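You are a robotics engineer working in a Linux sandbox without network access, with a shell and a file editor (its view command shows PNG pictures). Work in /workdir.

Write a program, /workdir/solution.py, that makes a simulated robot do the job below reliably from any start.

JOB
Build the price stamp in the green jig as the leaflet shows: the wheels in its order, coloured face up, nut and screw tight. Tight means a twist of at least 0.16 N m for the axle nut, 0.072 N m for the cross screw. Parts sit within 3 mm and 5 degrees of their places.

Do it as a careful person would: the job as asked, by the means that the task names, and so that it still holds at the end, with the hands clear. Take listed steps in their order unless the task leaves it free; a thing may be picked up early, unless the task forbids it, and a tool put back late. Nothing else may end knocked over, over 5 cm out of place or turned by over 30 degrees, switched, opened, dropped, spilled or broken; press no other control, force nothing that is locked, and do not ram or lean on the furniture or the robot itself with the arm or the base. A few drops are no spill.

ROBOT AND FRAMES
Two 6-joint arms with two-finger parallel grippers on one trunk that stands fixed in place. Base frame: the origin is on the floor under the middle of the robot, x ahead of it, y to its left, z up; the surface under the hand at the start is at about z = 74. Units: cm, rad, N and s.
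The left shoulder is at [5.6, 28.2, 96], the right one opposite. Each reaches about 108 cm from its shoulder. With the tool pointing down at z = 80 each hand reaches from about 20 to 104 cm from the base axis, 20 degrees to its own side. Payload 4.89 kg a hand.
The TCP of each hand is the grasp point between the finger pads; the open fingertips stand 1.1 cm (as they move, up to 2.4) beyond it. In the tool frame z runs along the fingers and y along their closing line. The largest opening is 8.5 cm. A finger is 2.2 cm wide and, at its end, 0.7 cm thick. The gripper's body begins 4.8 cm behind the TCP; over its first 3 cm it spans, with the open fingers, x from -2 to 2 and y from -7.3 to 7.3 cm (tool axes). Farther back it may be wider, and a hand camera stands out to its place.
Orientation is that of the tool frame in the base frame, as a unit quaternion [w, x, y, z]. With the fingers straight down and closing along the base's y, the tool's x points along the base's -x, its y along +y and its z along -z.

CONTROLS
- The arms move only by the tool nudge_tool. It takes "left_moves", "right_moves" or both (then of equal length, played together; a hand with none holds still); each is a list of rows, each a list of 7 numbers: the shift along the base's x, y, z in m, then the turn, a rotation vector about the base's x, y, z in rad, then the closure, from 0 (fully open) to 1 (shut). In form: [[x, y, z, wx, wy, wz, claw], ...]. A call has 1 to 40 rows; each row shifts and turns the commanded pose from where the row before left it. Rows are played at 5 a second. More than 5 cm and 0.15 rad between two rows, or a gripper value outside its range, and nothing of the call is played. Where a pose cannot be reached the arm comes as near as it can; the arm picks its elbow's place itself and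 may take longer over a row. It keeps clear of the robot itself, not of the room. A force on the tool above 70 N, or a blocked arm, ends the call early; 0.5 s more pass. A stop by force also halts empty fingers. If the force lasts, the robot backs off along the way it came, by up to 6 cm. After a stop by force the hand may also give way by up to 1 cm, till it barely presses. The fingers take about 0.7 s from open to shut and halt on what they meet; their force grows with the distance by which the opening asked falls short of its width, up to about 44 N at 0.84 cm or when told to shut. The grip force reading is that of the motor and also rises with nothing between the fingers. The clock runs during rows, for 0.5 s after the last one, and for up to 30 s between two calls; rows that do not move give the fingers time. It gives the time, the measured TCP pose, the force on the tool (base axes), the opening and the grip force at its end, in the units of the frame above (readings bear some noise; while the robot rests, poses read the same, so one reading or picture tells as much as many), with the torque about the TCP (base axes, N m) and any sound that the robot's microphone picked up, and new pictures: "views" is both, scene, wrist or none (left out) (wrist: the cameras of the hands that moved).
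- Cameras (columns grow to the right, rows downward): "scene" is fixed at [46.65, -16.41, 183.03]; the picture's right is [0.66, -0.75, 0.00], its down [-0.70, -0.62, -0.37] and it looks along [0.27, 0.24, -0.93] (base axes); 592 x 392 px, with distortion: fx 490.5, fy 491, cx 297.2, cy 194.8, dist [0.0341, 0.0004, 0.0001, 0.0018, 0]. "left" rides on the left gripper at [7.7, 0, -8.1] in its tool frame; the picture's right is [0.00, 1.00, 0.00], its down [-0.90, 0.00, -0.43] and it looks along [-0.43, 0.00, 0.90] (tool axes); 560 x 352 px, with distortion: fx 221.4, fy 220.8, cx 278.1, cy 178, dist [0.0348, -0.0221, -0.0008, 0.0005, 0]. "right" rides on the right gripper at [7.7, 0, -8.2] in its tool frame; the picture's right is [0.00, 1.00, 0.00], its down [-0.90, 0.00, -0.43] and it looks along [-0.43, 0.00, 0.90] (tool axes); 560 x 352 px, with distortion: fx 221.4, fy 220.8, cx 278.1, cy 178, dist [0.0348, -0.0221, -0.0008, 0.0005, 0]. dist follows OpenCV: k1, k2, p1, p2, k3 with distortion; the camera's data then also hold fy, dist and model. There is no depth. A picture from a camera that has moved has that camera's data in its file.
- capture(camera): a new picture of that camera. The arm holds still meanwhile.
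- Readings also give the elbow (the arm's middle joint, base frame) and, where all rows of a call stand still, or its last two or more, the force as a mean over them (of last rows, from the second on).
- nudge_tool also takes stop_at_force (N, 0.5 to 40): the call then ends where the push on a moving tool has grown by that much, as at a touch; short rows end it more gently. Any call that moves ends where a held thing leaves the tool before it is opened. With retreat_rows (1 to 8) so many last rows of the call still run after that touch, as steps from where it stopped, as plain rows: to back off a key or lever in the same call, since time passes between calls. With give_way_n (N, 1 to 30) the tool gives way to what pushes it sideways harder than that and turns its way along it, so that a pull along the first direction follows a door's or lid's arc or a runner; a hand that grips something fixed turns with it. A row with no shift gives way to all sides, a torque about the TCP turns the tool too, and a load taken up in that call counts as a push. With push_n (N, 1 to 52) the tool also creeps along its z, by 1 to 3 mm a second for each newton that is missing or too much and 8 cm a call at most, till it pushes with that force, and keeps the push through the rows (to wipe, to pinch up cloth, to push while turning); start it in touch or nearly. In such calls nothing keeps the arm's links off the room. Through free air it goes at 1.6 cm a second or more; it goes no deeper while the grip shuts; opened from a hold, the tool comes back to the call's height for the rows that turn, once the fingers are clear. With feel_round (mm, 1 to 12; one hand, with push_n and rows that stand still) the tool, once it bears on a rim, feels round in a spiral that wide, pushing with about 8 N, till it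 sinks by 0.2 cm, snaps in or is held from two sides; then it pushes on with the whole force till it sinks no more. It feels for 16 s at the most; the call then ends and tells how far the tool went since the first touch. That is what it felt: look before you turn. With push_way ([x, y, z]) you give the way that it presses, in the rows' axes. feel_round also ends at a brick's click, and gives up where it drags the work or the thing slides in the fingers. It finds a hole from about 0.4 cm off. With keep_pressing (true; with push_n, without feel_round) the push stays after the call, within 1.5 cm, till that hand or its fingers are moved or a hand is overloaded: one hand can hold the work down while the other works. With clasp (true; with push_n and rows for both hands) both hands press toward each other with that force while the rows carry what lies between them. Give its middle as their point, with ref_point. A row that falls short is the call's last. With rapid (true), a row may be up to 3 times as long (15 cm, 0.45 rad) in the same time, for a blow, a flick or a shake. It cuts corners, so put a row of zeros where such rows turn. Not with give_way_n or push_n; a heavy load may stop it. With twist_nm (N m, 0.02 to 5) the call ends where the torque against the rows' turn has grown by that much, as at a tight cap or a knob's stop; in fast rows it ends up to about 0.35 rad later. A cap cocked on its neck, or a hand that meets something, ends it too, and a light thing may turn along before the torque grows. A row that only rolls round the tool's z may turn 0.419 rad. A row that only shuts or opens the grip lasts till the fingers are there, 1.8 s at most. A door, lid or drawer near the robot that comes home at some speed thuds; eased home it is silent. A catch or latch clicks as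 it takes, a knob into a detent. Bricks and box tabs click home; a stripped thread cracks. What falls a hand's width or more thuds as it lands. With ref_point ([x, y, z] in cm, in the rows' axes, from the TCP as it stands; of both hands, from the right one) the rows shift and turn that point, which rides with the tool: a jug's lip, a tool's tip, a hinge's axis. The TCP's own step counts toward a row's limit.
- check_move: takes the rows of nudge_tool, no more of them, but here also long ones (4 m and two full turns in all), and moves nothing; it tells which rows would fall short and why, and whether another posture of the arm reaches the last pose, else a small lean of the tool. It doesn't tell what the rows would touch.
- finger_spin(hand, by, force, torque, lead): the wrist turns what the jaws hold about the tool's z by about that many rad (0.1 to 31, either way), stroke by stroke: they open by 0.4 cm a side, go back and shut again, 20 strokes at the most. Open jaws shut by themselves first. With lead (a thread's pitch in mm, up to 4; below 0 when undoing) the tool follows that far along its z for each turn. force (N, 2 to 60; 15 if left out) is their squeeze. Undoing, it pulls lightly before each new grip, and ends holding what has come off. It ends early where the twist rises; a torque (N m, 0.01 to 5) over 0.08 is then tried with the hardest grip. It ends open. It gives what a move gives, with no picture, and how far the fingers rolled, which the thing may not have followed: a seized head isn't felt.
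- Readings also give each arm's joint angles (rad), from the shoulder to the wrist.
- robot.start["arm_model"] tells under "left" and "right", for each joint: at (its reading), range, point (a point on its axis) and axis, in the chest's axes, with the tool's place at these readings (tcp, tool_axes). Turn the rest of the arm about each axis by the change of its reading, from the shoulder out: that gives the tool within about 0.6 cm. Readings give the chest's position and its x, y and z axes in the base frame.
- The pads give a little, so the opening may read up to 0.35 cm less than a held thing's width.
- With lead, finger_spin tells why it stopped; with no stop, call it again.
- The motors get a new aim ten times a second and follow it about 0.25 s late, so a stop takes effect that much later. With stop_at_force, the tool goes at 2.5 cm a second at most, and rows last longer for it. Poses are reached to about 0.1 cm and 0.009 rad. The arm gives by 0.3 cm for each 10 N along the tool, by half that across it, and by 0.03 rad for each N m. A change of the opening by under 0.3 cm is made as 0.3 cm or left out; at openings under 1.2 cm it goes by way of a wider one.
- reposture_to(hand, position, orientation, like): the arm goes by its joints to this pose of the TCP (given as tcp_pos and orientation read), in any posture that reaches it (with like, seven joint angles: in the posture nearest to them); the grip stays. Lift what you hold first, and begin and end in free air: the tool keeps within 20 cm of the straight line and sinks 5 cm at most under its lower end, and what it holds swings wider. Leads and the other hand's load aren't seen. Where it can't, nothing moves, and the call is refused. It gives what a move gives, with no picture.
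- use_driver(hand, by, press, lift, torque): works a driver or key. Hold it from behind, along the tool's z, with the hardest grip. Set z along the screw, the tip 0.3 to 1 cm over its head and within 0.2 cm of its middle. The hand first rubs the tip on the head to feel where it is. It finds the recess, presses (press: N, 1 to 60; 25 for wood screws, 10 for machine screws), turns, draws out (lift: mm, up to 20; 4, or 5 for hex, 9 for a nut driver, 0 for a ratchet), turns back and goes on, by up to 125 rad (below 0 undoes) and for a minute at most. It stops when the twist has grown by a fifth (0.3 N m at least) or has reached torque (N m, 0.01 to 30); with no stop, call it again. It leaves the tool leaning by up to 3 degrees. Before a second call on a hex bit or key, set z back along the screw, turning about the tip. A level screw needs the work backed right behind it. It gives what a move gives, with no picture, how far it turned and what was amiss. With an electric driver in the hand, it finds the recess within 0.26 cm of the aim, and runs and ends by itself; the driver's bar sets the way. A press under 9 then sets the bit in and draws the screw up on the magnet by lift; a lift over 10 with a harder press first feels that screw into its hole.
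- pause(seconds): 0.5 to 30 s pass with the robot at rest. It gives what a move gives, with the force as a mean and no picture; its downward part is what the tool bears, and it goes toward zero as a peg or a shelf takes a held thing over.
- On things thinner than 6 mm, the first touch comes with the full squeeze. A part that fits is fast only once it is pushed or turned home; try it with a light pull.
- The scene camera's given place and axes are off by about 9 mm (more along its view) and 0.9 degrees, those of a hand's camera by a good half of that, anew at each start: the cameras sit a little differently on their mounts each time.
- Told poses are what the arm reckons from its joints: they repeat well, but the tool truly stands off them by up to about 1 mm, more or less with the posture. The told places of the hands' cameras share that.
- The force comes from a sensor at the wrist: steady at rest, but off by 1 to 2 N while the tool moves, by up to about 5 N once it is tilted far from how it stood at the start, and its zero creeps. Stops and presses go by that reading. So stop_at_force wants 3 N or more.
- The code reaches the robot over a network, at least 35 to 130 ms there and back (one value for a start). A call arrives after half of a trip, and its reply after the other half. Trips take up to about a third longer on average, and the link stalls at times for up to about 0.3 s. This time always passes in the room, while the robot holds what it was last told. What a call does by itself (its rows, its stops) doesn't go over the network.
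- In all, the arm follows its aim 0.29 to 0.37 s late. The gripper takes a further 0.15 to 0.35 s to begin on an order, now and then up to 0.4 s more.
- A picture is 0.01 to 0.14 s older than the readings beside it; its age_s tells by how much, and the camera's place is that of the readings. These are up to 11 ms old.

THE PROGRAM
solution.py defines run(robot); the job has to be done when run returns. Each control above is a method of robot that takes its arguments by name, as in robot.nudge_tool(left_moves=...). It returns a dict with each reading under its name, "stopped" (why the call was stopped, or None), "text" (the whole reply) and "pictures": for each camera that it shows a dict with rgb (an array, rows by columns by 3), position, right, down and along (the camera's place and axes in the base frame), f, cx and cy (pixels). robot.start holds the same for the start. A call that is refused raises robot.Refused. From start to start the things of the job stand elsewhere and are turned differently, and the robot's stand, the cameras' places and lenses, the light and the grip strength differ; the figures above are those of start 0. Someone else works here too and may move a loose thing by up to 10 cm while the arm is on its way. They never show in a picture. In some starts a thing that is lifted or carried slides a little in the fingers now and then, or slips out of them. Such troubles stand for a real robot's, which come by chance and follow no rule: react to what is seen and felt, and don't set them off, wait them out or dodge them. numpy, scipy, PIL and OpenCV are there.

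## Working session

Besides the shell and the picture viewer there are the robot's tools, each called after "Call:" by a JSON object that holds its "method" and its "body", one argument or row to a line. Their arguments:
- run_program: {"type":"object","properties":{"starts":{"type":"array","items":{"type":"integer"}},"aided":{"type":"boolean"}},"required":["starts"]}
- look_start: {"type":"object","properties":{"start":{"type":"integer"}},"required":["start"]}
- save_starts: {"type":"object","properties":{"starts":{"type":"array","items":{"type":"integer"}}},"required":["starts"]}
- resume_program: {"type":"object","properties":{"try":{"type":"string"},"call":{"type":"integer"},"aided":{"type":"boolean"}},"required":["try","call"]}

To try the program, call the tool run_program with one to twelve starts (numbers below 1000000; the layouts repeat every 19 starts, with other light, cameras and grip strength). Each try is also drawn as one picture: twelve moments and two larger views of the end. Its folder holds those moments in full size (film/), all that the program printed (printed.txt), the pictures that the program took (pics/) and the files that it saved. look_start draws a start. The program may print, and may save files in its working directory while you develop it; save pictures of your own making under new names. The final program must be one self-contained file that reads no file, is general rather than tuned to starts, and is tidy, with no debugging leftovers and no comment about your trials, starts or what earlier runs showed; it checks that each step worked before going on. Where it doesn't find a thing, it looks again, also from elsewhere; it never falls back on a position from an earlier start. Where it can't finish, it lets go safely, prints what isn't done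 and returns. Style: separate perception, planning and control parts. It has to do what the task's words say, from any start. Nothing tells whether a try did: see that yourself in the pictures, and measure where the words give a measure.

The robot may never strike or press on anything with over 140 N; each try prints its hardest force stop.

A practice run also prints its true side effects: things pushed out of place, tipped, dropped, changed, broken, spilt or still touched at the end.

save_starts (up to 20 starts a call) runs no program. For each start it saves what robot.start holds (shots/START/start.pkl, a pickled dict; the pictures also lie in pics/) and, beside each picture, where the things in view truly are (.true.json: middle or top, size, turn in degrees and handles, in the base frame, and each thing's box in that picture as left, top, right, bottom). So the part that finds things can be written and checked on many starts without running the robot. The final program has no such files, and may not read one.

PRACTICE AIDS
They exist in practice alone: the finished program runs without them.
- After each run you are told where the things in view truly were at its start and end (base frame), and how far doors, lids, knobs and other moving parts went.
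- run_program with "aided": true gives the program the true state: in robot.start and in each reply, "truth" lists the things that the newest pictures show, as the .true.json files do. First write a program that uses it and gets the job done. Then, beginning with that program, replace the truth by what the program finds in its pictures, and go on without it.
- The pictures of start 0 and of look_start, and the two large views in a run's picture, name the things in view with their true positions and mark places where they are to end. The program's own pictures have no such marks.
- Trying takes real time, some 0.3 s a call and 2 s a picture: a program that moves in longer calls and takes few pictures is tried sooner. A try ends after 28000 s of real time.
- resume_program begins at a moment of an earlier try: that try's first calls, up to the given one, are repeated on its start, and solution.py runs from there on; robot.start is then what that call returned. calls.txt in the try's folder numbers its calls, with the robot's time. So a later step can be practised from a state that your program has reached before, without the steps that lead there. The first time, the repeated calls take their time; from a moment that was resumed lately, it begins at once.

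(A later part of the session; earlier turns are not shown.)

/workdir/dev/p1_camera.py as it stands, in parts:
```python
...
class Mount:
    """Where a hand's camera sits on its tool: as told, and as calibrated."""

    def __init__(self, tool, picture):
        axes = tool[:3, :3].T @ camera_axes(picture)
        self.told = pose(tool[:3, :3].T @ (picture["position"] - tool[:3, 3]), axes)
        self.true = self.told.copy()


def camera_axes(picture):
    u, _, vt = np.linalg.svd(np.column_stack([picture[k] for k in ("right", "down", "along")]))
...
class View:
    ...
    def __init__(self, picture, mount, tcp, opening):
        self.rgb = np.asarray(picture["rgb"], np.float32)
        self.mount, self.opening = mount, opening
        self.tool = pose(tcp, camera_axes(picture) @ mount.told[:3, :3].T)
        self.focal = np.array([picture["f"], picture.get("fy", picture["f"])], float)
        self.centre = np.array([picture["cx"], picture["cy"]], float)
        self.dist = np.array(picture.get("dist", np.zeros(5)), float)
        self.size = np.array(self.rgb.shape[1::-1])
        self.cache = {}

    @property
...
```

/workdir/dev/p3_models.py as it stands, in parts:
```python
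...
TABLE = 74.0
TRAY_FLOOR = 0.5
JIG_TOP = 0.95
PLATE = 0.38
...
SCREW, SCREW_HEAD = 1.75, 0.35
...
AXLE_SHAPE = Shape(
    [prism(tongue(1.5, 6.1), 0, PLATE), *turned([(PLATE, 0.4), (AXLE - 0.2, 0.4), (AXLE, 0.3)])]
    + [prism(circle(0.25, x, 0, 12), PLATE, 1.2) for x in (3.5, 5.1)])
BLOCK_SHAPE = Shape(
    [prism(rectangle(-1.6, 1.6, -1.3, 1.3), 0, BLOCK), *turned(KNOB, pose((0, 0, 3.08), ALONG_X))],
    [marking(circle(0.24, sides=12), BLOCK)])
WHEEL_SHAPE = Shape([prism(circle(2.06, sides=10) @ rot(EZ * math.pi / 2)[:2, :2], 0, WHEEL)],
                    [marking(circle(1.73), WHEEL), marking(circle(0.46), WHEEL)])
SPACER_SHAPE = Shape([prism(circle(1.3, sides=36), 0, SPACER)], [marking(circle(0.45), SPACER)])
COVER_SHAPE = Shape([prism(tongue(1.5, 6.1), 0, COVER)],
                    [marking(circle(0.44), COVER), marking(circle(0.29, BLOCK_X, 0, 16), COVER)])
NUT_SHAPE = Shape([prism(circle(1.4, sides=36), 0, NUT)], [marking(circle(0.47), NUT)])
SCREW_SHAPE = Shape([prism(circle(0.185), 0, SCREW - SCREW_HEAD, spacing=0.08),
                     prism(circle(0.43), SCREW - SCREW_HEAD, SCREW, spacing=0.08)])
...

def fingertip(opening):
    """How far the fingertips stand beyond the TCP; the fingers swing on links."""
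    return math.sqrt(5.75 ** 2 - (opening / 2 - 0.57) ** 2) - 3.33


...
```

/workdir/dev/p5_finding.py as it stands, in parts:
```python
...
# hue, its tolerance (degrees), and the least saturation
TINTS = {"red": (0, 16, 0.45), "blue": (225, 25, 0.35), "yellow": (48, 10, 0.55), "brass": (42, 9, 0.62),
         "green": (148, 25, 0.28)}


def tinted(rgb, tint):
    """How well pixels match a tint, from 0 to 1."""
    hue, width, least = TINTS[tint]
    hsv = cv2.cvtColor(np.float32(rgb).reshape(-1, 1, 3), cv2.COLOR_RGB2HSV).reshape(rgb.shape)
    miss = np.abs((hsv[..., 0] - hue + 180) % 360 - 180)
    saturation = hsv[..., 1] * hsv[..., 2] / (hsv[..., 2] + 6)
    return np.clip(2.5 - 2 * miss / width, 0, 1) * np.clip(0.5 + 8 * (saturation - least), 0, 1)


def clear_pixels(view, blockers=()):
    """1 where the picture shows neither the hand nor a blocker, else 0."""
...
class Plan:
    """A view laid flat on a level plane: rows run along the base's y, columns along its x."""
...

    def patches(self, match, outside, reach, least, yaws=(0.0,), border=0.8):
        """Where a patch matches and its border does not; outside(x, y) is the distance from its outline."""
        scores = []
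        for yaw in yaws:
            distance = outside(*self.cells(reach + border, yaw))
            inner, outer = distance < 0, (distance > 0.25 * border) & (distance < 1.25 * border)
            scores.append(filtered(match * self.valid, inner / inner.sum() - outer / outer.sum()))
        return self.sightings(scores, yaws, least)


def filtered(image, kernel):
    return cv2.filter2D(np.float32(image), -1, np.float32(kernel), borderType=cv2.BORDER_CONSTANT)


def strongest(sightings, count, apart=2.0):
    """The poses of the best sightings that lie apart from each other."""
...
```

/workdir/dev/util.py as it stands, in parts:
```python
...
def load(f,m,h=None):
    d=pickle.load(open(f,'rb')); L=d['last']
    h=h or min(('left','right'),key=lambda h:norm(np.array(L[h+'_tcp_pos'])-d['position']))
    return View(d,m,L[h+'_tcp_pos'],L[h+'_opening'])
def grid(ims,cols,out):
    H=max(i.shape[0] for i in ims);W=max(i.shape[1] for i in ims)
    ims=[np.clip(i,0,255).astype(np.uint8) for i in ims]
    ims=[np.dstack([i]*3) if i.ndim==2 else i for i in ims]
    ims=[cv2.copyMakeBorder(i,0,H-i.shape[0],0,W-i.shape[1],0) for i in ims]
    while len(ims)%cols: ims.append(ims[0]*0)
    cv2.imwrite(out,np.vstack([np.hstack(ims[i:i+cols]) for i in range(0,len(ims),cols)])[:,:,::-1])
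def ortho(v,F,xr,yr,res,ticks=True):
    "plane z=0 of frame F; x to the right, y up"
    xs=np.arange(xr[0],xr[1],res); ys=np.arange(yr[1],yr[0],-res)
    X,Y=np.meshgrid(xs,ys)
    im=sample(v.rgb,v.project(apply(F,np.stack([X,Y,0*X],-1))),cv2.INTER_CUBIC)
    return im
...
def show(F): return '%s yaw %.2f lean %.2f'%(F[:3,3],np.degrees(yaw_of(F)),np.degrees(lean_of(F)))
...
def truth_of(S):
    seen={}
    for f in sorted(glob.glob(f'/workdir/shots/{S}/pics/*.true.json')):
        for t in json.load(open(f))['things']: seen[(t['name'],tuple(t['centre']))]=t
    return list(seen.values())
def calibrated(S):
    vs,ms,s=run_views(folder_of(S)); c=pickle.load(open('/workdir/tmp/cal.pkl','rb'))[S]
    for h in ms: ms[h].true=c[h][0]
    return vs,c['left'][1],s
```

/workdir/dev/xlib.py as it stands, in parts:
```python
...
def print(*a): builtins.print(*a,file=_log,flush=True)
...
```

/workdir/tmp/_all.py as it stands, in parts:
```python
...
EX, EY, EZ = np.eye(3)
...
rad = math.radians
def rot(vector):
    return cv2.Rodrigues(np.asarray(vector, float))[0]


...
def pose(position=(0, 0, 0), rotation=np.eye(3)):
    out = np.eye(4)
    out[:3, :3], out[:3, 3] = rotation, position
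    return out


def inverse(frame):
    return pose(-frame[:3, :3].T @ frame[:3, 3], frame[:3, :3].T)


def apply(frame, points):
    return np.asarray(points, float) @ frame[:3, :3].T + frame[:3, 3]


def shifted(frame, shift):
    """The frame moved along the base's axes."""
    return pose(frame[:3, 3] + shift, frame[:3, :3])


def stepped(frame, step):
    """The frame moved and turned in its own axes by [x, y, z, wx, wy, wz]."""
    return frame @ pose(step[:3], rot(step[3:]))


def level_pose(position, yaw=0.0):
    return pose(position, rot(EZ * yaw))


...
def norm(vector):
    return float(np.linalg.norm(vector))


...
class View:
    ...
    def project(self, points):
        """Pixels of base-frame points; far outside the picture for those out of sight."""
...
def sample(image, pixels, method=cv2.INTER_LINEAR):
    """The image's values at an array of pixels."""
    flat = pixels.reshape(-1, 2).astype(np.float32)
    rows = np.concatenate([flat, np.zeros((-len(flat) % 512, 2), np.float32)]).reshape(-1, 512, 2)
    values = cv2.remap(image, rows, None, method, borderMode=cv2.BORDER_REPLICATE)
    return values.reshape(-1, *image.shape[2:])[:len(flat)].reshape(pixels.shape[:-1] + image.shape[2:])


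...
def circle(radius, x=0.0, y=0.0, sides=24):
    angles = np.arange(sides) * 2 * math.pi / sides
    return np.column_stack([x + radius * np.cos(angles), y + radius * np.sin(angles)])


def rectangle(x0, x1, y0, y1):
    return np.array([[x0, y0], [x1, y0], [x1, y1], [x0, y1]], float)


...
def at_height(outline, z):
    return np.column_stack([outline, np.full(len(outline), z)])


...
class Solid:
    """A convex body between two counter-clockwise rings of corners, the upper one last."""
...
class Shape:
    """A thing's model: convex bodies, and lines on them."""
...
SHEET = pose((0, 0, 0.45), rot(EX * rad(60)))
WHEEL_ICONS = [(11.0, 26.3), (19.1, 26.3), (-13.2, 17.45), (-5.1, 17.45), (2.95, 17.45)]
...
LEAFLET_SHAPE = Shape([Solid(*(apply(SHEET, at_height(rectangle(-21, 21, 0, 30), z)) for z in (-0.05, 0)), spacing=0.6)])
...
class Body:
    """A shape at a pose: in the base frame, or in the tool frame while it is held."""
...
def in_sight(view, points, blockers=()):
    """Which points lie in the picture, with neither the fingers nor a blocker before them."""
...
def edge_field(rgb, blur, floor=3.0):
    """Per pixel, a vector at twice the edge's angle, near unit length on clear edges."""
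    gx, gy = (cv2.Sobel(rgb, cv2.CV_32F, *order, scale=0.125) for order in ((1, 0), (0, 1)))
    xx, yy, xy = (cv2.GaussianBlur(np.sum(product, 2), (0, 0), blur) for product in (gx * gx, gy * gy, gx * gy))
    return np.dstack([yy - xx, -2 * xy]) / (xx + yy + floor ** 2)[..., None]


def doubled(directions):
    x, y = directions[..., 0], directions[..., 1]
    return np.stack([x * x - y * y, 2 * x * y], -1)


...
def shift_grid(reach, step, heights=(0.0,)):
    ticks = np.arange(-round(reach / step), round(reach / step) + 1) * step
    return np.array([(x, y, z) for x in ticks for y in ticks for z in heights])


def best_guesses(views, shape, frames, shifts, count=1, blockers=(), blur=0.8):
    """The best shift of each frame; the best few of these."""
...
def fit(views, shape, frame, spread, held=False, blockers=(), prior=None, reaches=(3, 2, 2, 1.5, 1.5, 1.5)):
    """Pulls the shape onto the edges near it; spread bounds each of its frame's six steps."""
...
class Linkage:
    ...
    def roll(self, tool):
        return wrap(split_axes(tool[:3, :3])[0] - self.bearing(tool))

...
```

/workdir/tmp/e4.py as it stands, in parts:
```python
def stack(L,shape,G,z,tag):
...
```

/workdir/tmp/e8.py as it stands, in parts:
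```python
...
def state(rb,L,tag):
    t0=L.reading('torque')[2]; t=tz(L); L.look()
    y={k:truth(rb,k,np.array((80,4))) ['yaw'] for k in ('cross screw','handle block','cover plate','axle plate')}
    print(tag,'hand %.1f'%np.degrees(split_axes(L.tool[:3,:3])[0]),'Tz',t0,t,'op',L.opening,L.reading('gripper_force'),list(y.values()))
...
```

View /workdir/tmp/a.png

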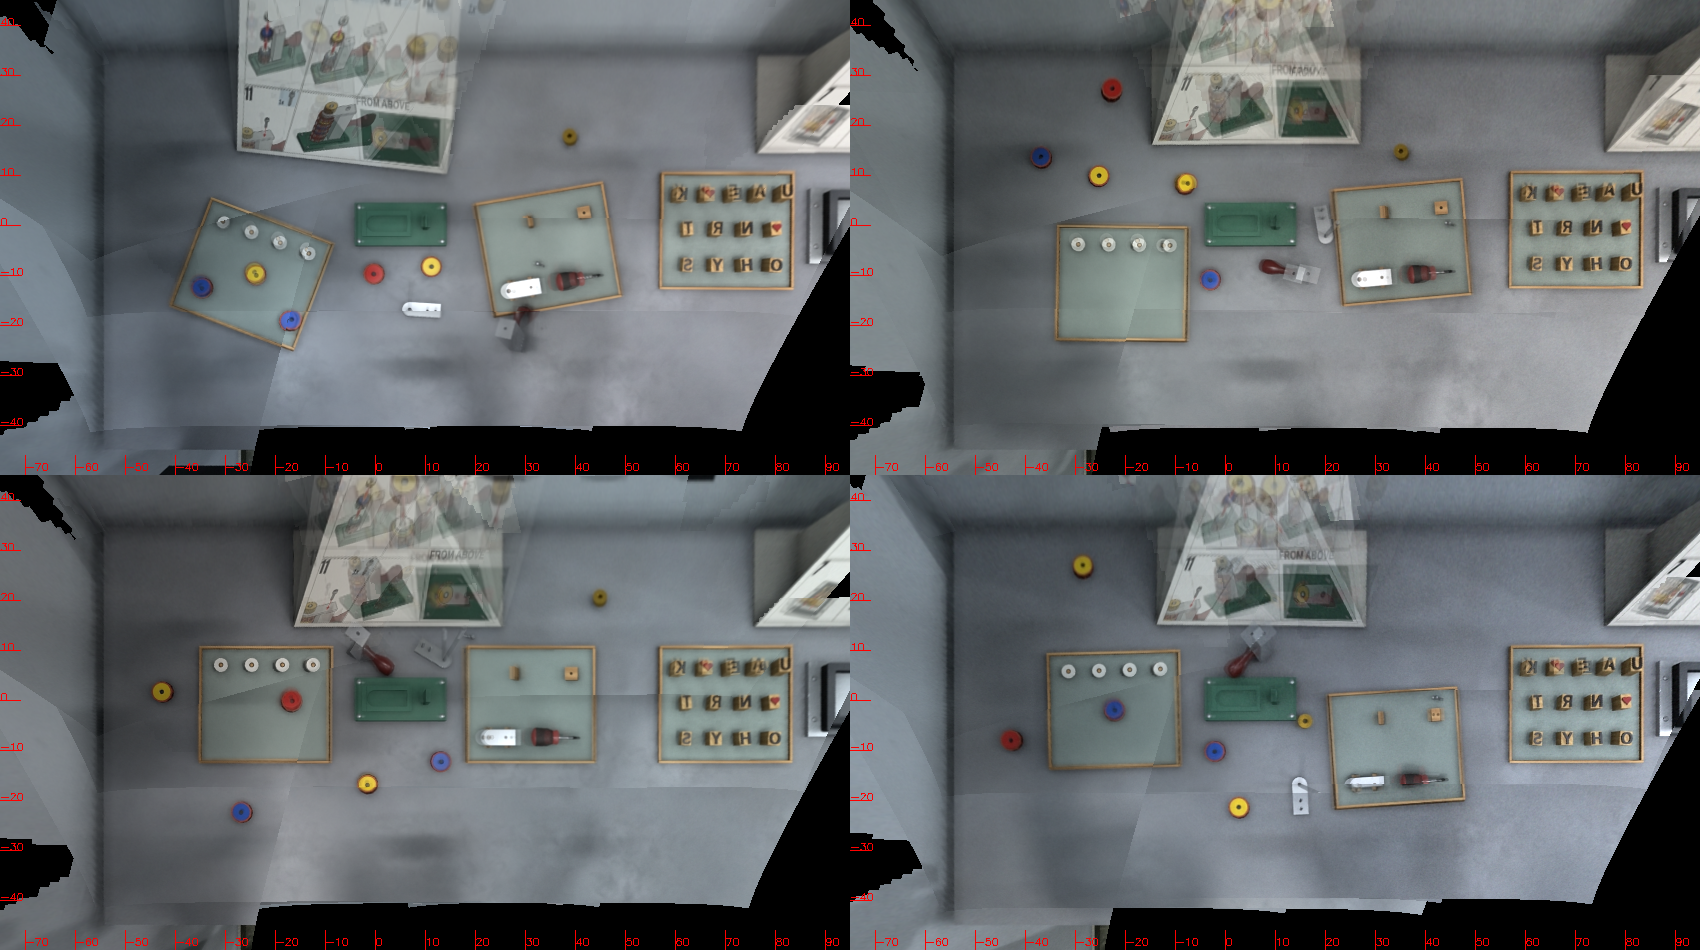

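```bash
cd /workdir && cat >> dev/p5_finding.py <<'E'
def find_leaflet(views, jig):
    """The leaflet that stands behind the jig, or None."""
    frames = [stepped(jig, [5, 15, 0, 0, 0, turn]) for turn in np.radians(np.arange(-15, 16, 3))]
    shifts = np.array([(x, y, 0) for x in np.arange(-20, 20, 0.7) for y in np.arange(-7, 7, 0.7)]) @ jig[:3, :3].T
    guesses = best_guesses(views, LEAFLET_SHAPE, frames, shifts, 3, blur=2.0)
    best = max((fit(views, LEAFLET_SHAPE, guess, (2, 2, 0.3, 0.01, 0, 0.1), reaches=(5, 4, 3, 2, 2, 2))
                for guess in guesses), key=lambda body: body.support)
    return best.frame if best.support > 0.6 else None


def read_wheel_order(views, leaflet):
    """The colours of the wheels that the leaflet's steps call for, or None."""
    order = []
    for x, y in WHEEL_ICONS:
        points = apply(leaflet @ SHEET, shift_grid(0.9, 0.1) + (x, y, 0))
        colours = np.vstack([sample(view.rgb, view.project(points))[in_sight(view, points)] for view in views])
        if len(colours) < len(points):
            return None
        shares = {tint: tinted(colours, tint).mean() for tint in WHEEL_TINTS}
        second, first = sorted(shares, key=shares.get)[-2:]
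        if shares[first] < max(0.08, 1.5 * shares[second]):
            return None
        order.append(first)
    return order


def find_wall(views, jig, outward, distances):
    """The wall in a direction from the jig, as (normal, offset), by the shade at its foot; or None."""
    normal = jig[:3, :3] @ outward
    points = (jig[:3, 3] + np.multiply.outer(distances, normal)[:, None]
              + np.multiply.outer(np.arange(-50, 50, 0.5), np.cross(EZ, normal)))
    total, count = np.zeros((2, len(distances)))
    for view in views:
        pixels = view.project(points)
        shade = ndimage.uniform_filter(np.log(sample(view.rgb, pixels).mean(2) + 5), (3, 9))
        ridge = np.minimum(np.roll(shade, 7, 0), np.roll(shade, -7, 0)) - shade
        valid = ndimage.minimum_filter(sample(clear_pixels(view), pixels), (17, 9), mode="constant") > 0.99
        total += np.sum(np.clip(ridge, -0.1, 0.1) * valid, 1)
        count += np.sum(valid, 1)
    strength = total / (count + 50)
    return (normal, jig[:3, 3] @ normal + distances[strength.argmax()],strength) if strength.max() > 0.0 else None


E
sed -i 's/^TINTS = /WHEEL_TINTS = ("red", "blue", "yellow")\nTINTS = /' dev/p5_finding.py
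cat > tmp/t18.py <<'E'
exec(open('/workdir/dev/util.py').read())
import time
ims=[]; out={}
for S in range(19):
    vs,J,s=calibrated(S); t=time.time()
    ov=[v for v in vs if v.tag=='over'][1::2]
    F=find_leaflet(ov,J); out[S]=F
    o=''
    for d,r in ((-EX,np.arange(35,85,.3)),(EY,np.arange(20,60,.3))):
        n,off,st=find_wall([v for v in vs if v.tag=='over' or v.tag=='cal'],J,d,r); k=st.argmax(); far=np.abs(r-r[k])>3
        o+=' wall %.1f %.3f/%.3f'%(r[k],st[k],st[far].max())
    print(S,show(inverse(J)@F),read_wheel_order(ov,F),o,'%.1f'%(time.time()-t))
    ims.append(np.hstack([ortho(ov[0],F@SHEET,(x-2,x+2),(y-2,y+2),.05)*1.3 for x,y in WHEEL_ICONS]))
grid(ims,4,'tmp/a.png'); pickle.dump(out,open('tmp/leaf.pkl','wb'))
E
python3 tmp/t18.py
```

```text
Traceback (most recent call last):
  File "/workdir/tmp/t18.py", line 10, in <module>
    n,off,st=find_wall([v for v in vs if v.tag=='over' or v.tag=='cal'],J,d,r); k=st.argmax(); far=np.abs(r-r[k])>3
    ^^^^^^^^
TypeError: cannot unpack non-iterable NoneType object
```

View /workdir/tmp/a.png

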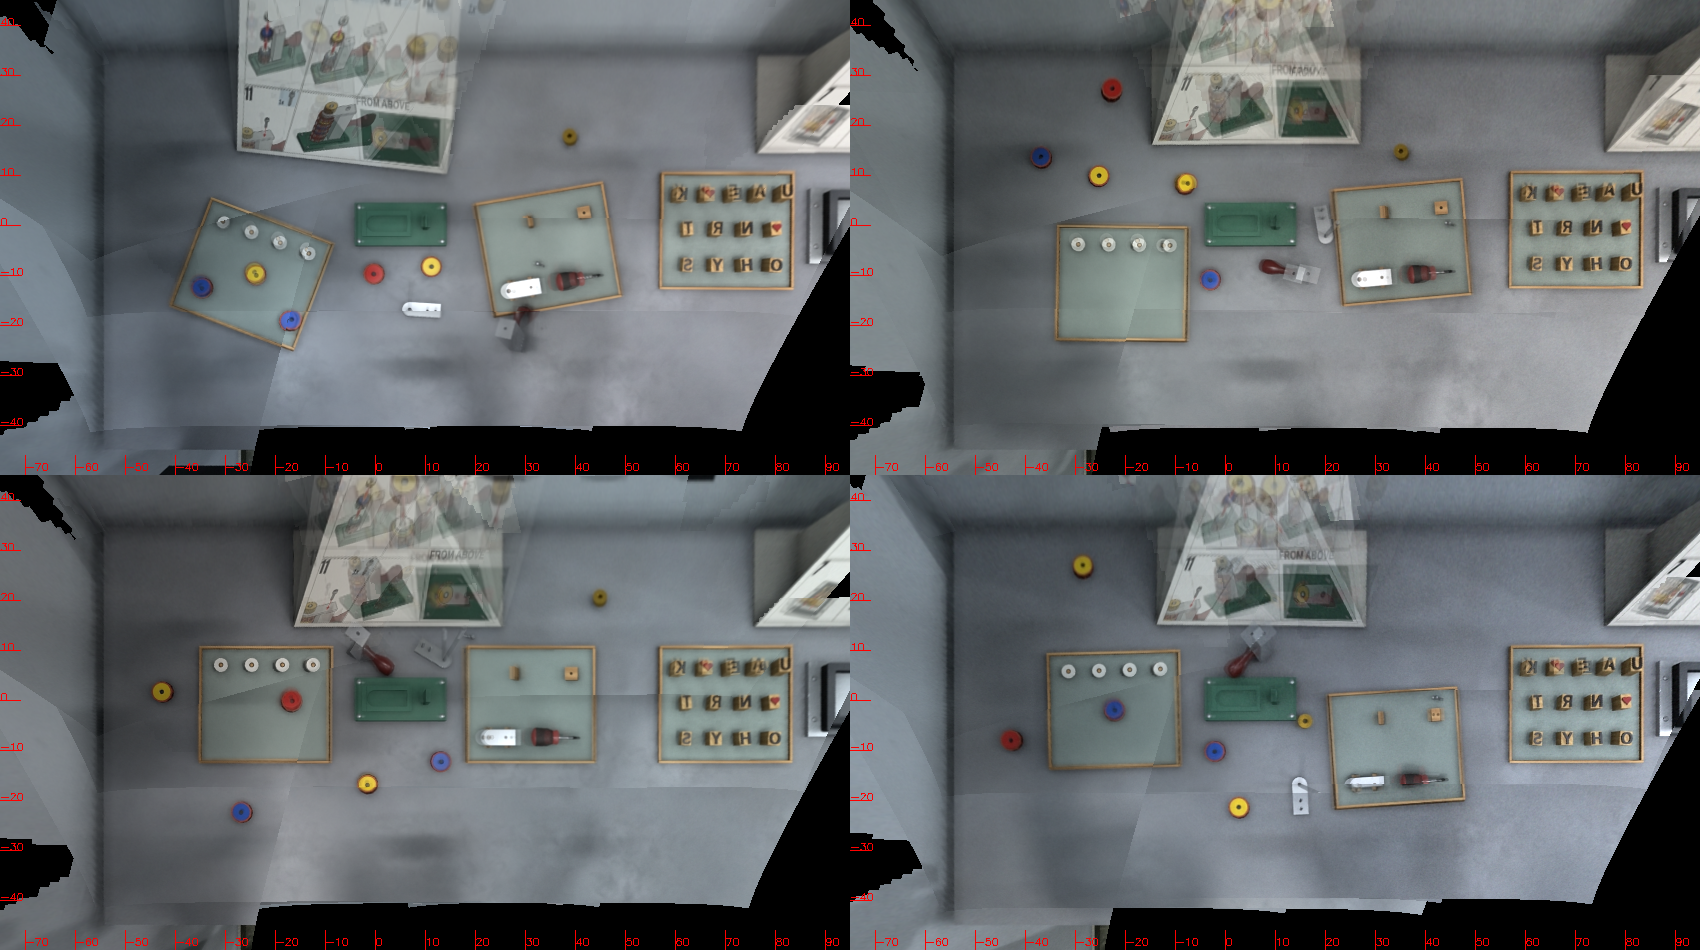

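```bash
cd /workdir && python3 - <<'E'
s=open('dev/p5_finding.py').read()
s=s.replace("ridge = np.minimum(np.roll(shade, 7, 0), np.roll(shade, -7, 0)) - shade","ridge = (np.roll(shade, 7, 0) + np.roll(shade, -7, 0)) / 2 - shade")
open('dev/p5_finding.py','w').write(s)
E
python3 tmp/t18.py
```

```text
0 [-1.293 13.11  -0.066] yaw 2.05 lean 0.50 None  wall 54.5 0.063/0.008 wall 51.8 0.026/0.016 1.9
1 [ 4.587 14.381  0.112] yaw 0.25 lean 0.19 None  wall 56.0 0.050/0.008 wall 45.2 0.039/0.022 2.0
2 [ 4.724 14.009  0.177] yaw 3.92 lean 0.28 None  wall 55.7 0.054/0.007 wall 35.6 0.015/0.014 2.1
3 [12.397 15.553  0.18 ] yaw -0.13 lean 0.20 None  wall 55.7 0.060/0.015 wall 34.4 0.026/0.011 2.1
4 [ 6.336 15.383  0.029] yaw -0.71 lean 0.80 None  wall 55.1 0.055/0.004 wall 47.3 0.039/0.015 1.9
5 [10.252 14.847  0.053] yaw -0.65 lean 0.19 None  wall 54.8 0.065/0.007 wall 40.1 0.021/0.020 2.0
6 [ 4.884 15.356  0.157] yaw 0.90 lean 0.01 None  wall 55.4 0.065/0.006 wall 34.1 0.021/0.013 2.2
7 [ 7.731 14.891  0.069] yaw -0.91 lean 0.37 None  wall 55.7 0.062/0.019 wall 45.8 0.023/0.015 2.0
8 [ 4.51  15.542  0.067] yaw 0.31 lean 0.10 None  wall 55.4 0.060/0.004 wall 35.3 0.026/0.007 2.1
9 [ 4.526 14.402  0.073] yaw 0.00 lean 0.38 None  wall 55.4 0.066/0.004 wall 35.6 0.026/0.022 2.1
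10 [-6.602 12.493 -0.038] yaw -6.28 lean 0.07 None  wall 55.1 0.065/0.007 wall 34.4 0.026/0.008 1.9
11 [ 7.174 14.662  0.057] yaw -0.67 lean 0.35 None  wall 54.8 0.050/0.007 wall 44.6 0.025/0.018 1.9
12 [ 6.152 16.204 -0.11 ] yaw 0.10 lean 0.75 None  wall 55.4 0.065/0.007 wall 35.0 0.030/0.025 2.1
13 [ 4.645 14.306  0.05 ] yaw 0.05 lean 0.15 None  wall 54.8 0.053/0.025 wall 40.4 0.022/0.021 1.7
14 [11.33  13.054  0.072] yaw -0.65 lean 0.38 None  wall 54.5 0.073/0.006 wall 36.2 0.021/0.020 1.7
15 [ 3.385 13.837  0.029] yaw 0.93 lean 0.43 None  wall 55.7 0.059/0.004 wall 44.3 0.037/0.024 1.6
16 [ 4.549 14.482  0.105] yaw 0.21 lean 0.66 None  wall 54.8 0.067/0.016 wall 44.3 0.030/0.026 2.0
17 [ 8.388 14.541  0.291] yaw 2.18 lean 0.27 None  wall 56.0 0.064/0.007 wall 36.2 0.021/0.014 1.8
18 [ 7.982 13.778  0.154] yaw 3.07 lean 0.39 None  wall 55.7 0.059/0.020 wall 44.0 0.025/0.019 1.6
```

View /workdir/tmp/a.png

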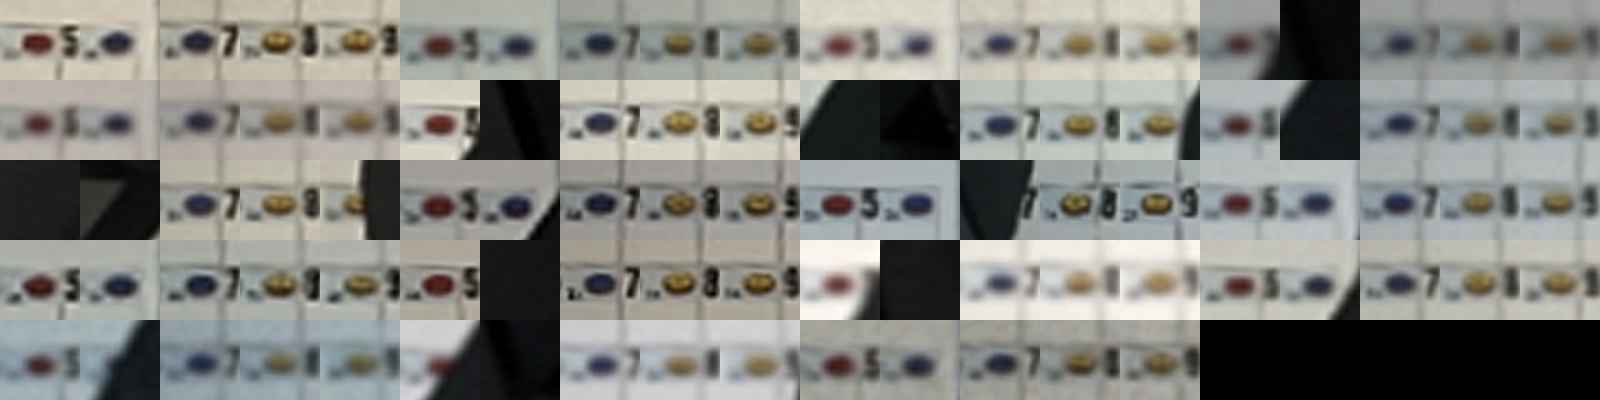

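```bash
cd /workdir && python3 - <<'E'
s=open('dev/p1_camera.py').read()
s=s.replace('''    """Where a hand's camera sits on its tool: as told, and as calibrated."""
''','''    """Where a hand's camera sits on its tool, as told and as calibrated, and its white balance."""
''')
s=s.replace('''        self.true = self.told.copy()
''','''        self.true = self.told.copy()
        rgb = np.asarray(picture["rgb"], np.float32)[:len(picture["rgb"]) // 2] + 1
        self.balance = 1 / np.median(rgb / rgb.mean(2, keepdims=True), axis=(0, 1))
''')
s=s.replace('''self.rgb = np.asarray(picture["rgb"], np.float32)
        self.mount''','''self.rgb = np.asarray(picture["rgb"], np.float32) * mount.balance
        self.mount''')
open('dev/p1_camera.py','w').write(s)
s=open('dev/p5_finding.py').read()
i=s.index('def read_wheel_order')
s=s[:i]+'''def read_wheel_order(views, leaflet):
    """The colours of the wheels that the leaflet's steps call for, or None."""
    order = []
    for x, y in WHEEL_ICONS:
        icon, paper = (apply(leaflet @ SHEET, shift_grid(reach, reach / 4) + (x, y, 0)) for reach in (0.45, 2.0))
        colours = [sample(view.rgb, view.project(icon)).mean(0) / np.median(sample(view.rgb, view.project(paper)), 0)
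                   for view in views if in_sight(view, paper).all()]
        if not colours:
            return None
        hue, saturation, _ = to_hsv(np.mean(colours, 0))
        tint = min(WHEEL_TINTS, key=lambda name: hue_miss(hue, name))
        if saturation < 0.15 or hue_miss(hue, tint) > 20:
            return None
        order.append(tint)
    return order


def find_wall(views, jig, outward, distances, blockers):
    """The wall in a direction from the jig, as (normal, offset), by the shade at its foot; or None."""
    normal = jig[:3, :3] @ outward
    points = (jig[:3, 3] + np.multiply.outer(distances, normal)[:, None]
              + np.multiply.outer(np.arange(-55, 55, 0.5), np.cross(EZ, normal)))
    total, count = np.zeros((2, len(distances)))
    for view in views:
        pixels = view.project(points)
        shade = ndimage.uniform_filter(np.log(sample(view.rgb, pixels).mean(2) + 5), (3, 9))
        ridge = (np.roll(shade, 8, 0) + np.roll(shade, -8, 0)) / 2 - shade
        valid = ndimage.minimum_filter(sample(clear_pixels(view, blockers), pixels), (19, 9), mode="constant") > 0.99
        total += np.sum(np.clip(ridge, -0.1, 0.1) * valid, 1)
        count += np.sum(valid, 1)
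    strength = total / (count + 50)
    return (normal, jig[:3, 3] @ normal + distances[strength.argmax()],strength) if strength.max() > 0.0 else None


'''
s=s.replace('''def tinted(rgb, tint):
    """How well pixels match a tint, from 0 to 1."""
    hue, width, least = TINTS[tint]
    hsv = cv2.cvtColor(np.float32(rgb).reshape(-1, 1, 3), cv2.COLOR_RGB2HSV).reshape(rgb.shape)
    miss = np.abs((hsv[..., 0] - hue + 180) % 360 - 180)
    saturation = hsv[..., 1] * hsv[..., 2] / (hsv[..., 2] + 6)
    return np.clip(2.5 - 2 * miss / width, 0, 1) * np.clip(0.5 + 8 * (saturation - least), 0, 1)
''','''def to_hsv(rgb):
    return np.moveaxis(cv2.cvtColor(np.float32(rgb).reshape(-1, 1, 3), cv2.COLOR_RGB2HSV).reshape(rgb.shape), -1, 0)


def hue_miss(hue, tint):
    return np.abs((hue - TINTS[tint][0] + 180) % 360 - 180)


def tinted(rgb, tint):
    """How well pixels match a tint, from 0 to 1."""
    _, width, least = TINTS[tint]
    hue, saturation, value = to_hsv(rgb)
    return (np.clip(2.5 - 2 * hue_miss(hue, tint) / width, 0, 1)
            * np.clip(0.5 + 8 * (saturation * value / (value + 6) - least), 0, 1))
''')
open('dev/p5_finding.py','w').write(s)
s=open('dev/p3_models.py').read()
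s=s.replace('''

def fingertip(''','''EASEL_SHAPE = Shape([Solid(at_height(rectangle(-21, 21, 0, 19.5), 0), at_height(rectangle(-21, 21, 14.9, 15.2), 26.5),
                           spacing=2)])


def fingertip(''',1)
open('dev/p3_models.py','w').write(s)
E
sed -i "s/J,d,r); k=/J,d,r,[Body(EASEL_SHAPE,F)]); k=/" tmp/t18.py; python3 tmp/t18.py
```

```text
0 [-1.292 13.109 -0.065] yaw 2.05 lean 0.50 ['red', 'blue', 'blue', 'yellow', 'yellow']  wall 54.5 0.061/0.008 wall 34.7 0.067/0.002 2.2
1 [ 4.588 14.382  0.11 ] yaw 0.26 lean 0.20 ['red', 'blue', 'blue', 'yellow', 'yellow']  wall 56.3 0.048/0.009 wall 35.3 0.075/0.008 2.2
2 [ 4.725 14.007  0.179] yaw 3.92 lean 0.27 ['red', 'blue', 'blue', 'yellow', 'yellow']  wall 55.7 0.052/0.007 wall 35.3 0.079/0.003 2.2
3 [12.399 15.55   0.18 ] yaw -0.13 lean 0.20 ['red', 'blue', 'blue', 'yellow', 'yellow']  wall 55.7 0.060/0.016 wall 34.1 0.063/0.002 2.2
4 [ 6.336 15.383  0.028] yaw -0.71 lean 0.80 None  wall 55.4 0.054/0.005 wall 35.6 0.078/0.001 2.3
5 [10.252 14.847  0.052] yaw -0.65 lean 0.19 ['red', 'blue', 'blue', 'yellow', 'yellow']  wall 54.8 0.060/0.007 wall 34.7 0.082/0.003 2.3
6 [ 4.884 15.357  0.155] yaw 0.90 lean 0.01 ['red', 'blue', 'blue', 'yellow', 'yellow']  wall 55.4 0.061/0.005 wall 35.0 0.084/0.011 2.3
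7 [ 7.731 14.89   0.069] yaw -0.91 lean 0.37 ['red', 'blue', 'blue', 'yellow', 'yellow']  wall 55.7 0.061/0.019 wall 35.0 0.077/0.003 2.2
8 [ 4.511 15.542  0.067] yaw 0.32 lean 0.10 ['red', 'blue', 'blue', 'yellow', 'yellow']  wall 55.4 0.056/0.005 wall 35.3 0.086/0.004 2.4
9 [ 4.526 14.401  0.074] yaw 0.00 lean 0.38 ['red', 'blue', 'blue', 'yellow', 'yellow']  wall 55.4 0.064/0.005 wall 35.3 0.078/0.002 2.5
10 [-6.601 12.493 -0.038] yaw -6.28 lean 0.07 None  wall 55.1 0.064/0.005 wall 34.7 0.079/0.003 2.5
11 [ 7.176 14.66   0.059] yaw -0.67 lean 0.34 ['red', 'blue', 'blue', 'yellow', 'yellow']  wall 54.8 0.047/0.008 wall 35.3 0.079/0.013 2.4
12 [ 6.152 16.205 -0.11 ] yaw 0.10 lean 0.75 ['red', 'blue', 'blue', 'yellow', 'yellow']  wall 55.7 0.064/0.007 wall 35.6 0.067/0.012 2.6
13 [ 4.645 14.306  0.049] yaw 0.05 lean 0.15 ['red', 'blue', 'blue', 'yellow', 'yellow']  wall 54.8 0.050/0.023 wall 35.0 0.081/0.012 2.5
14 [11.33  13.054  0.072] yaw -0.65 lean 0.39 ['red', 'blue', 'blue', 'yellow', 'yellow']  wall 54.5 0.072/0.007 wall 34.7 0.052/0.017 1.9
15 [ 3.385 13.839  0.028] yaw 0.93 lean 0.43 ['red', 'blue', 'blue', 'yellow', 'yellow']  wall 55.7 0.057/0.004 wall 35.0 0.074/0.002 2.0
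16 [ 4.549 14.485  0.103] yaw 0.21 lean 0.67 ['red', 'blue', 'blue', 'yellow', 'yellow']  wall 54.8 0.066/0.010 wall 35.3 0.063/0.007 2.2
17 [ 8.388 14.543  0.29 ] yaw 2.18 lean 0.26 ['red', 'blue', 'blue', 'yellow', 'yellow']  wall 56.0 0.062/0.006 wall 35.3 0.083/0.006 2.1
18 [ 7.982 13.778  0.154] yaw 3.07 lean 0.39 ['red', 'blue', 'blue', 'yellow', 'yellow']  wall 55.7 0.058/0.022 wall 35.3 0.079/0.015 2.2
```

```bash
cd /workdir && python3 - <<'E'
s=open('dev/p5_finding.py').read()
s=s.replace("""    return (normal, jig[:3, 3] @ normal + distances[strength.argmax()],strength) if strength.max() > 0.0 else None""","""    return (normal, jig[:3, 3] @ normal + distances[strength.argmax()]) if strength.max() > 0.03 else None""")
open('dev/p5_finding.py','w').write(s)
E
cat > tmp/t20.py <<'E'
exec(open('/workdir/dev/util.py').read())
import collections
D=collections.defaultdict(list)
for S in range(19):
    vs,J,s=calibrated(S); F=pickle.load(open('tmp/leaf.pkl','rb'))[S]
    for v in vs:
        if v.tag!='sur': continue
        for t in truth_of(S):
            c=np.array(t['centre']); n=t['name']
            a=np.arange(12)*np.pi/6; ring=np.stack([np.cos(a),np.sin(a),0*a],1)
            if n=='type wheel': P=c+ring*1.1+(0,0,.48)
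            elif n=='axle nut': P=c+ring*.95+(0,0,.7)
            elif n=='spacer': P=c+ring*.9+(0,0,.2)
            elif n=='handle block': P=apply(level_pose(c,rad(t['yaw']))@pose(rotation=rot(EY*rad(t['tilt']))),ring*.6+(3,0,0))
            elif n=='type wheel tray': P=c+ring*3-(0,0,.3)
            elif n=='frame tray': n='rim'; P=apply(level_pose(c,rad(t['yaw'])),[(x,11.2,1.1) for x in range(-6,6)])
            else: continue
            if norm(c-v.eye)>48 or not in_sight(v,P,[Body(EASEL_SHAPE,F)]).all(): continue
            h=to_hsv(np.median(sample(v.rgb,v.project(P)),0))
            if n=='type wheel': n=min(WHEEL_TINTS,key=lambda k:hue_miss(h[0],k))
            if h[0]>300: h[0]-=360
            D[n].append([*h,np.median(v.rgb[:200])])
for n,d in D.items():
    d=np.array(d); d[:,3]=d[:,2]/d[:,3]; print(n,len(d)); print(np.percentile(d,[0,3,20,50,80,97,100],axis=0).T.round(2))
E
python3 tmp/t20.py
```

```text
red 77
[[  1.58   1.7    2.27   2.56   2.82   3.13   3.91]
 [  0.47   0.57   0.7    0.79   0.81   0.82   0.83]
 [ 77.32  80.59 112.26 134.65 151.18 178.28 196.13]
 [  0.98   1.05   1.32   1.5    1.79   2.01   2.09]]
blue 130
[[221.09 221.31 222.13 222.72 224.1  226.44 227.34]
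 [  0.43   0.49   0.65   0.71   0.74   0.75   0.76]
 [ 64.2   74.31  92.97 112.21 126.57 143.69 155.45]
 [  0.83   0.95   1.14   1.27   1.43   1.78   1.88]]
spacer 310
[[  8.71  27.35  34.64  39.09  41.92  46.01  52.63]
 [  0.04   0.06   0.08   0.09   0.09   0.1    0.11]
 [ 87.75 106.26 128.86 144.57 162.09 191.08 214.89]
 [  1.16   1.32   1.63   1.82   2.14   2.36   2.49]]
yellow 131
[[ 43.91  45.21  46.52  47.45  48.09  48.82  49.09]
 [  0.57   0.61   0.76   0.82   0.84   0.86   0.86]
 [ 88.55 100.07 138.55 165.25 183.92 210.65 220.44]
 [  1.18   1.31   1.66   1.87   2.07   2.49   2.69]]
rim 56
[[-53.09 -37.67  15.26  26.31  30.49 268.69 290.37]
 [  0.     0.     0.01   0.05   0.17   0.4    0.46]
 [ 56.29  67.26  80.35  89.92 106.67 116.05 138.01]
 [  0.66   0.71   0.83   0.91   1.15   1.33   1.76]]
handle block 81
[[-0.77  0.29  1.82  2.84  3.64  5.69 47.32]
 [ 0.01  0.38  0.44  0.49  0.6   0.63  0.67]
 [44.1  49.16 55.21 63.19 72.32 87.01 94.68]
 [ 0.48  0.52  0.61  0.69  0.78  0.86  0.94]]
axle nut 76
[[ 39.26  39.57  41.06  41.68  42.46  44.45  46.55]
 [  0.62   0.63   0.68   0.69   0.71   0.73   0.74]
 [ 66.47  71.6   84.15 104.37 149.69 247.31 257.02]
 [  0.72   0.78   0.86   1.09   1.71   2.85   3.11]]
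type wheel tray 35
[[ 86.32  98.36 103.06 106.28 111.95 126.49 127.07]
 [  0.04   0.04   0.05   0.06   0.07   0.07   0.07]
 [ 60.62  62.38  75.1   90.48 103.21 111.17 112.38]
 [  0.76   0.83   0.9    1.11   1.29   1.48   1.51]]
```

```bash
cd /workdir && python3 - <<'E'
s=open('dev/p5_finding.py').read()
s=s.replace('''TINTS = {"red": (0, 16, 0.45), "blue": (225, 25, 0.35), "yellow": (48, 10, 0.55), "brass": (42, 9, 0.62),
         "green": (148, 25, 0.28)}''','''TINTS = {"red": (3, 16, 0.35), "blue": (223, 25, 0.3), "yellow": (47, 10, 0.45), "brass": (42, 8, 0.5),
         "maroon": (3, 20, 0.25), "green": (148, 25, 0.28)}''')
s=s.replace('''    def patches(self, match''','''    def outlines(self, shape, height, least, yaws):
        """Where edges run like those of the shape's level face at that height."""
        level = (abs(shape.points[:, 2] - height) < 0.01) & (abs(shape.tangents[:, 2]) < 0.01)
        field = edge_field(self.rgb, 0.8, 2.0) * cv2.erode(np.float32(self.valid), np.ones((5, 5)))[..., None]
        reach, scores = math.ceil(abs(shape.points[level, :2]).max() * 1.1 / self.pitch), []
        for yaw in yaws:
            points, tangents = (vectors[level] @ rot(EZ * yaw).T for vectors in (shape.points, shape.tangents))
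            columns, rows = np.round(points[:, :2].T / self.pitch).astype(int) + reach
            kernel = np.zeros((2 * reach + 1, 2 * reach + 1, 2))
            np.add.at(kernel, (rows, columns), doubled(tangents) / len(points))
            scores.append(sum(filtered(field[..., k], kernel[..., k]) for k in range(2)))
        return self.sightings(scores, yaws, least)

    def patches(self, match''')
open('dev/p5_finding.py','w').write(s)
E
cat > dev/p5b_parts.py <<'E'
E
rm dev/p5b_parts.py
cat > dev/p5z_parts.py <<'E'
# ======================================================================================
# Perception: the loose parts
# ======================================================================================

class Kind:
    """A kind of part: its model, where it may lie, and how it shows in pictures."""
    floors = (0.0, TRAY_FLOOR)
    spread = (0.5, 0.5, 0.5, 0, 0, 0.2)
    least_support = 0.6

    def __init__(self, name, shape):
        self.name, self.shape = name, shape

    def sightings(self, view, blockers):
        """Scored rough poses of what might be such a part."""
        raise NotImplementedError

    def rests(self, seed):
        """The poses worth trying for a rough one."""
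        return [stepped(seed, [0, 0, 0, 0, 0, turn]) for turn in (-0.1, 0, 0.1)]

    def likeness(self, views, frame, blockers):
        """How well the colours suit the part, from 0 to 1."""
        return 1.0

    def examine(self, views, seed, blockers, reach=0.8):
        """The part's best fit near a rough pose; its support tells whether it is there."""
        shifts = shift_grid(reach, reach / 4, np.array(self.floors) - self.floors[0])
        guesses = best_guesses(views, self.shape, self.rests(seed), shifts, 2, blockers)
        return max((self.refit(views, guess, blockers) for guess in guesses), key=lambda body: body.support)

    def refit(self, views, frame, blockers):
        body = fit(views, self.shape, frame, self.spread, blockers=blockers)
        body.support *= self.likeness(views, body.frame, blockers)
        return body


def colours_at(views, points, blockers):
    """The colours that the views show at the points, and how bright these are for their pictures."""
    found = [sample(view.rgb, view.project(points))[in_sight(view, points, blockers)] for view in views]
    return np.vstack(found), np.concatenate([rgb.max(1) / view.brightness for rgb, view in zip(found, views)])


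def mean_or_zero(values):
    return float(np.mean(values)) if len(values) else 0.0


class Plate(Kind):
    """A bare metal part, known by its outline alone."""

    def __init__(self, name, shape, floors):
        super().__init__(name, shape)
        self.floors = floors

    def sightings(self, view, blockers):
        plan = Plan(view, TABLE + self.floors[0] + PLATE, 0.2, blockers)
        return [(score, shifted(frame, -EZ * PLATE))
                for score, frame in plan.outlines(self.shape, PLATE, 0.2, np.radians(np.arange(0, 360, 6)))]


class Disc(Kind):
    """A round part with a face of one colour."""

    def __init__(self, name, shape, tint, radius, floors=Kind.floors):
        super().__init__(name, shape)
        self.tint, self.radius, self.floors, self.height = tint, radius, floors, shape.corners[:, 2].max()

    def match(self, rgb, brightness):
        if self.tint == "white":
            return np.clip(4 * (brightness - 1.05), 0, 1) * (to_hsv(rgb)[1] < 0.2)
        return tinted(rgb, self.tint) * (np.clip(5 * (brightness - 0.7), 0, 1) if self.tint == "red" else 1)

    def sightings(self, view, blockers):
        plan = Plan(view, TABLE + self.floors[0] + self.height, 0.2, blockers)
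        match = self.match(plan.rgb, plan.rgb.max(2) / view.brightness)
        seen = plan.patches(match, lambda x, y: np.hypot(x, y) - self.radius, self.radius, 0.3)
        return [(score, shifted(frame, -EZ * self.height)) for score, frame in seen]

    def rests(self, seed):
        return [stepped(seed, [0, 0, 0, 0, 0, turn]) for turn in (0, 0.2, 0.4)]

    def likeness(self, views, frame, blockers):
        face = apply(frame, at_height(circle((self.radius + 0.5) / 2), self.height))
        return min(1.0, 1.3 * mean_or_zero(self.match(*colours_at(views, face, blockers))))


class HandleBlock(Kind):
    """The block rests on its edge and its knob, or flat where something props the knob."""
    spread = (0.5, 0.5, 0.5, 0.05, 0.15, 0.15)
    knob = np.array([5.6, 0, 3.08])

    @staticmethod
    def match(rgb, brightness):
        return tinted(rgb, "maroon") * np.clip(5 * (1.25 - brightness), 0, 1)

    def sightings(self, view, blockers):
        plan = Plan(view, TABLE + 2.0, 0.3, blockers)
        match = self.match(plan.rgb, plan.rgb.max(2) / view.brightness)
        return plan.patches(match, lambda x, y: 1.3 * (np.hypot(x / 2.2, y / 1.3) - 1), 3.0, 0.35,
                            np.radians(np.arange(0, 180, 15)))

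    def rests(self, seed):
        frames = []
        for turn, lean in itertools.product((-20, -10, 0, 10, 20, 160, 170, 180, 190, 200), (4, 11, 18)):
            axes = seed[:3, :3] @ rot(EZ * rad(turn)) @ rot(EY * rad(lean))
            frames.append(pose((*(seed[:3, 3] - axes @ self.knob)[:2], TABLE + 1.6 * math.sin(rad(lean))), axes))
        return frames

    def examine(self, views, seed, blockers, reach=1.2):
        return super().examine(views, seed, blockers, reach)

    def likeness(self, views, frame, blockers):
        knob = apply(frame, shift_grid(0.6, 0.3) + self.knob + (0.6, 0, 0))
        return min(1.0, 1.5 * mean_or_zero(self.match(*colours_at(views, knob, blockers))))


class Screw(Kind):
    """The screw lies on its head's rim and its tip, a small grey speck on a plain ground."""
    spread = (0.2, 0.3, 0.3, 0.2, 0, 0)
    least_support = 0.5

    def sightings(self, view, blockers):
        plan = Plan(view, TABLE + 0.55, 0.12, blockers)
        grey = np.uint8(np.clip(cv2.GaussianBlur(plan.rgb.mean(2), (0, 0), 0.8), 0, 255))
        ground = np.float32(cv2.medianBlur(grey, 31))
        contrast = np.minimum(abs(grey - ground) / (ground + 10) / 0.3, 1)
        coloured = cv2.dilate(np.float32(to_hsv(cv2.GaussianBlur(plan.rgb, (0, 0), 1.0))[1] > 0.25), np.ones((5, 5)))
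        return plan.patches(contrast * (1 - coloured), lambda x, y: np.hypot(x, y) - 0.8, 1.0, 0.12, border=1.0)

    def rests(self, seed):
        middle = level_pose((*seed[:2, 3], TABLE + 0.33))
        return [stepped(middle, [0, 0, 0, 0, 0, turn]) @ pose(rotation=rot(EY * rad(80))) @ pose((0, 0, -SCREW / 2))
                for turn in np.radians(np.arange(0, 360, 15))]

    def examine(self, views, seed, blockers, reach=0.6):
        return super().examine(views, seed, blockers, reach)


AXLE_PLATE = Plate("axle plate", AXLE_SHAPE, (0.0, TRAY_FLOOR))
HANDLE_BLOCK = HandleBlock("handle block", BLOCK_SHAPE)
WHEELS = {tint: Disc(f"{tint} wheel", WHEEL_SHAPE, tint, 1.73) for tint in WHEEL_TINTS}
SPACER_RING = Disc("spacer", SPACER_SHAPE, "white", 1.3, (PEG_TOP, TRAY_FLOOR, 0.0))
COVER_PLATE = Plate("cover plate", COVER_SHAPE, (PEG_TOP, TRAY_FLOOR, 0.0))
AXLE_NUT = Disc("axle nut", NUT_SHAPE, "brass", 1.4)
CROSS_SCREW = Screw("cross screw", SCREW_SHAPE)


def candidates(kind, views, blockers, count=8):
    """Fits at the places where the views suggest such a part, the likeliest first."""
    seen = [sighting for view in views for sighting in kind.sightings(view, blockers)]
    bodies = []
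    for seed in strongest(seen, count):
        showing = [view for view in views if in_sight(view, seed[None, :3, 3], blockers)[0]]
        nearest = sorted(showing, key=lambda view: norm(view.eye - seed[:3, 3]))[:3]
        if nearest:
            bodies.append(kind.examine(nearest, seed, blockers))
    return sorted(bodies, key=lambda body: -body.support)


E
sed -i 's/^TRAY_FLOOR = 0.5/TRAY_FLOOR, PEG_TOP = 0.5, 1.3/' dev/p3_models.py
python3 - <<'E'
s=open('/workdir/dev/p1_camera.py').read()
s=s.replace('''        self.cache = {}
''','''        self.brightness = float(np.median(self.rgb[:self.size[1] * 2 // 3:4, ::4]))
        self.cache = {}
''',1)
open('/workdir/dev/p1_camera.py','w').write(s)
E
cat > tmp/t21.py <<'E'
exec(open('/workdir/dev/util.py').read())
import time
def centre(k,b):
    return apply(b.frame,{'axle plate':(2.3,0,4.25),'cover plate':(2.3,0,.2),'handle block':(3.15,0,3.08),'cross screw':(0,0,.88)}.get(k.name,(0,0,b.shape.corners[:,2].max()/2)))
K={'A':AXLE_PLATE,'H':HANDLE_BLOCK,'r':WHEELS['red'],'b':WHEELS['blue'],'y':WHEELS['yellow'],'s':SPACER_RING,'C':COVER_PLATE,'N':AXLE_NUT,'S':CROSS_SCREW}
for S in eval(sys.argv[2]):
    vs,J,s=calibrated(S); F=pickle.load(open('tmp/leaf.pkl','rb'))[S]; vs=[v for v in vs if v.tag=='sur']
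    bl=[Body(EASEL_SHAPE,F)]; o='%2d'%S
    for c in sys.argv[1]:
        k=K[c]; t0=time.time(); bs=candidates(k,vs,bl)
        tr=[np.array(t['centre']) for t in truth_of(S) if t['name']==(k.name if 'wheel' not in k.name else 'type wheel')]
        o+=' |%s '%c
        for b in bs[:{'s':6,'b':3,'y':3,'S':5}.get(c,3)]:
            e=min((centre(k,b)-t for t in tr),key=norm)
            o+=('%.2f*(%.1f,%.1f) '%(b.support,norm(e[:2]),e[2]) if norm(e)<1.2 else '%.2f '%b.support)
        if len(sys.argv)>3: o+='%.0fs'%(time.time()-t0)
    print(o,flush=True)
E
export OMP_NUM_THREADS=1 OPENBLAS_NUM_THREADS=1; python3 tmp/t21.py AHCNS 'range(0,10)' t > tmp/o1 & python3 tmp/t21.py AHCNS 'range(10,19)' > tmp/o2; wait; cat tmp/o1 tmp/o2
```

```text
Still running in the background as job /tmp/bash_jobs.1000/9f8a7bc22acf (pid 3164).
```

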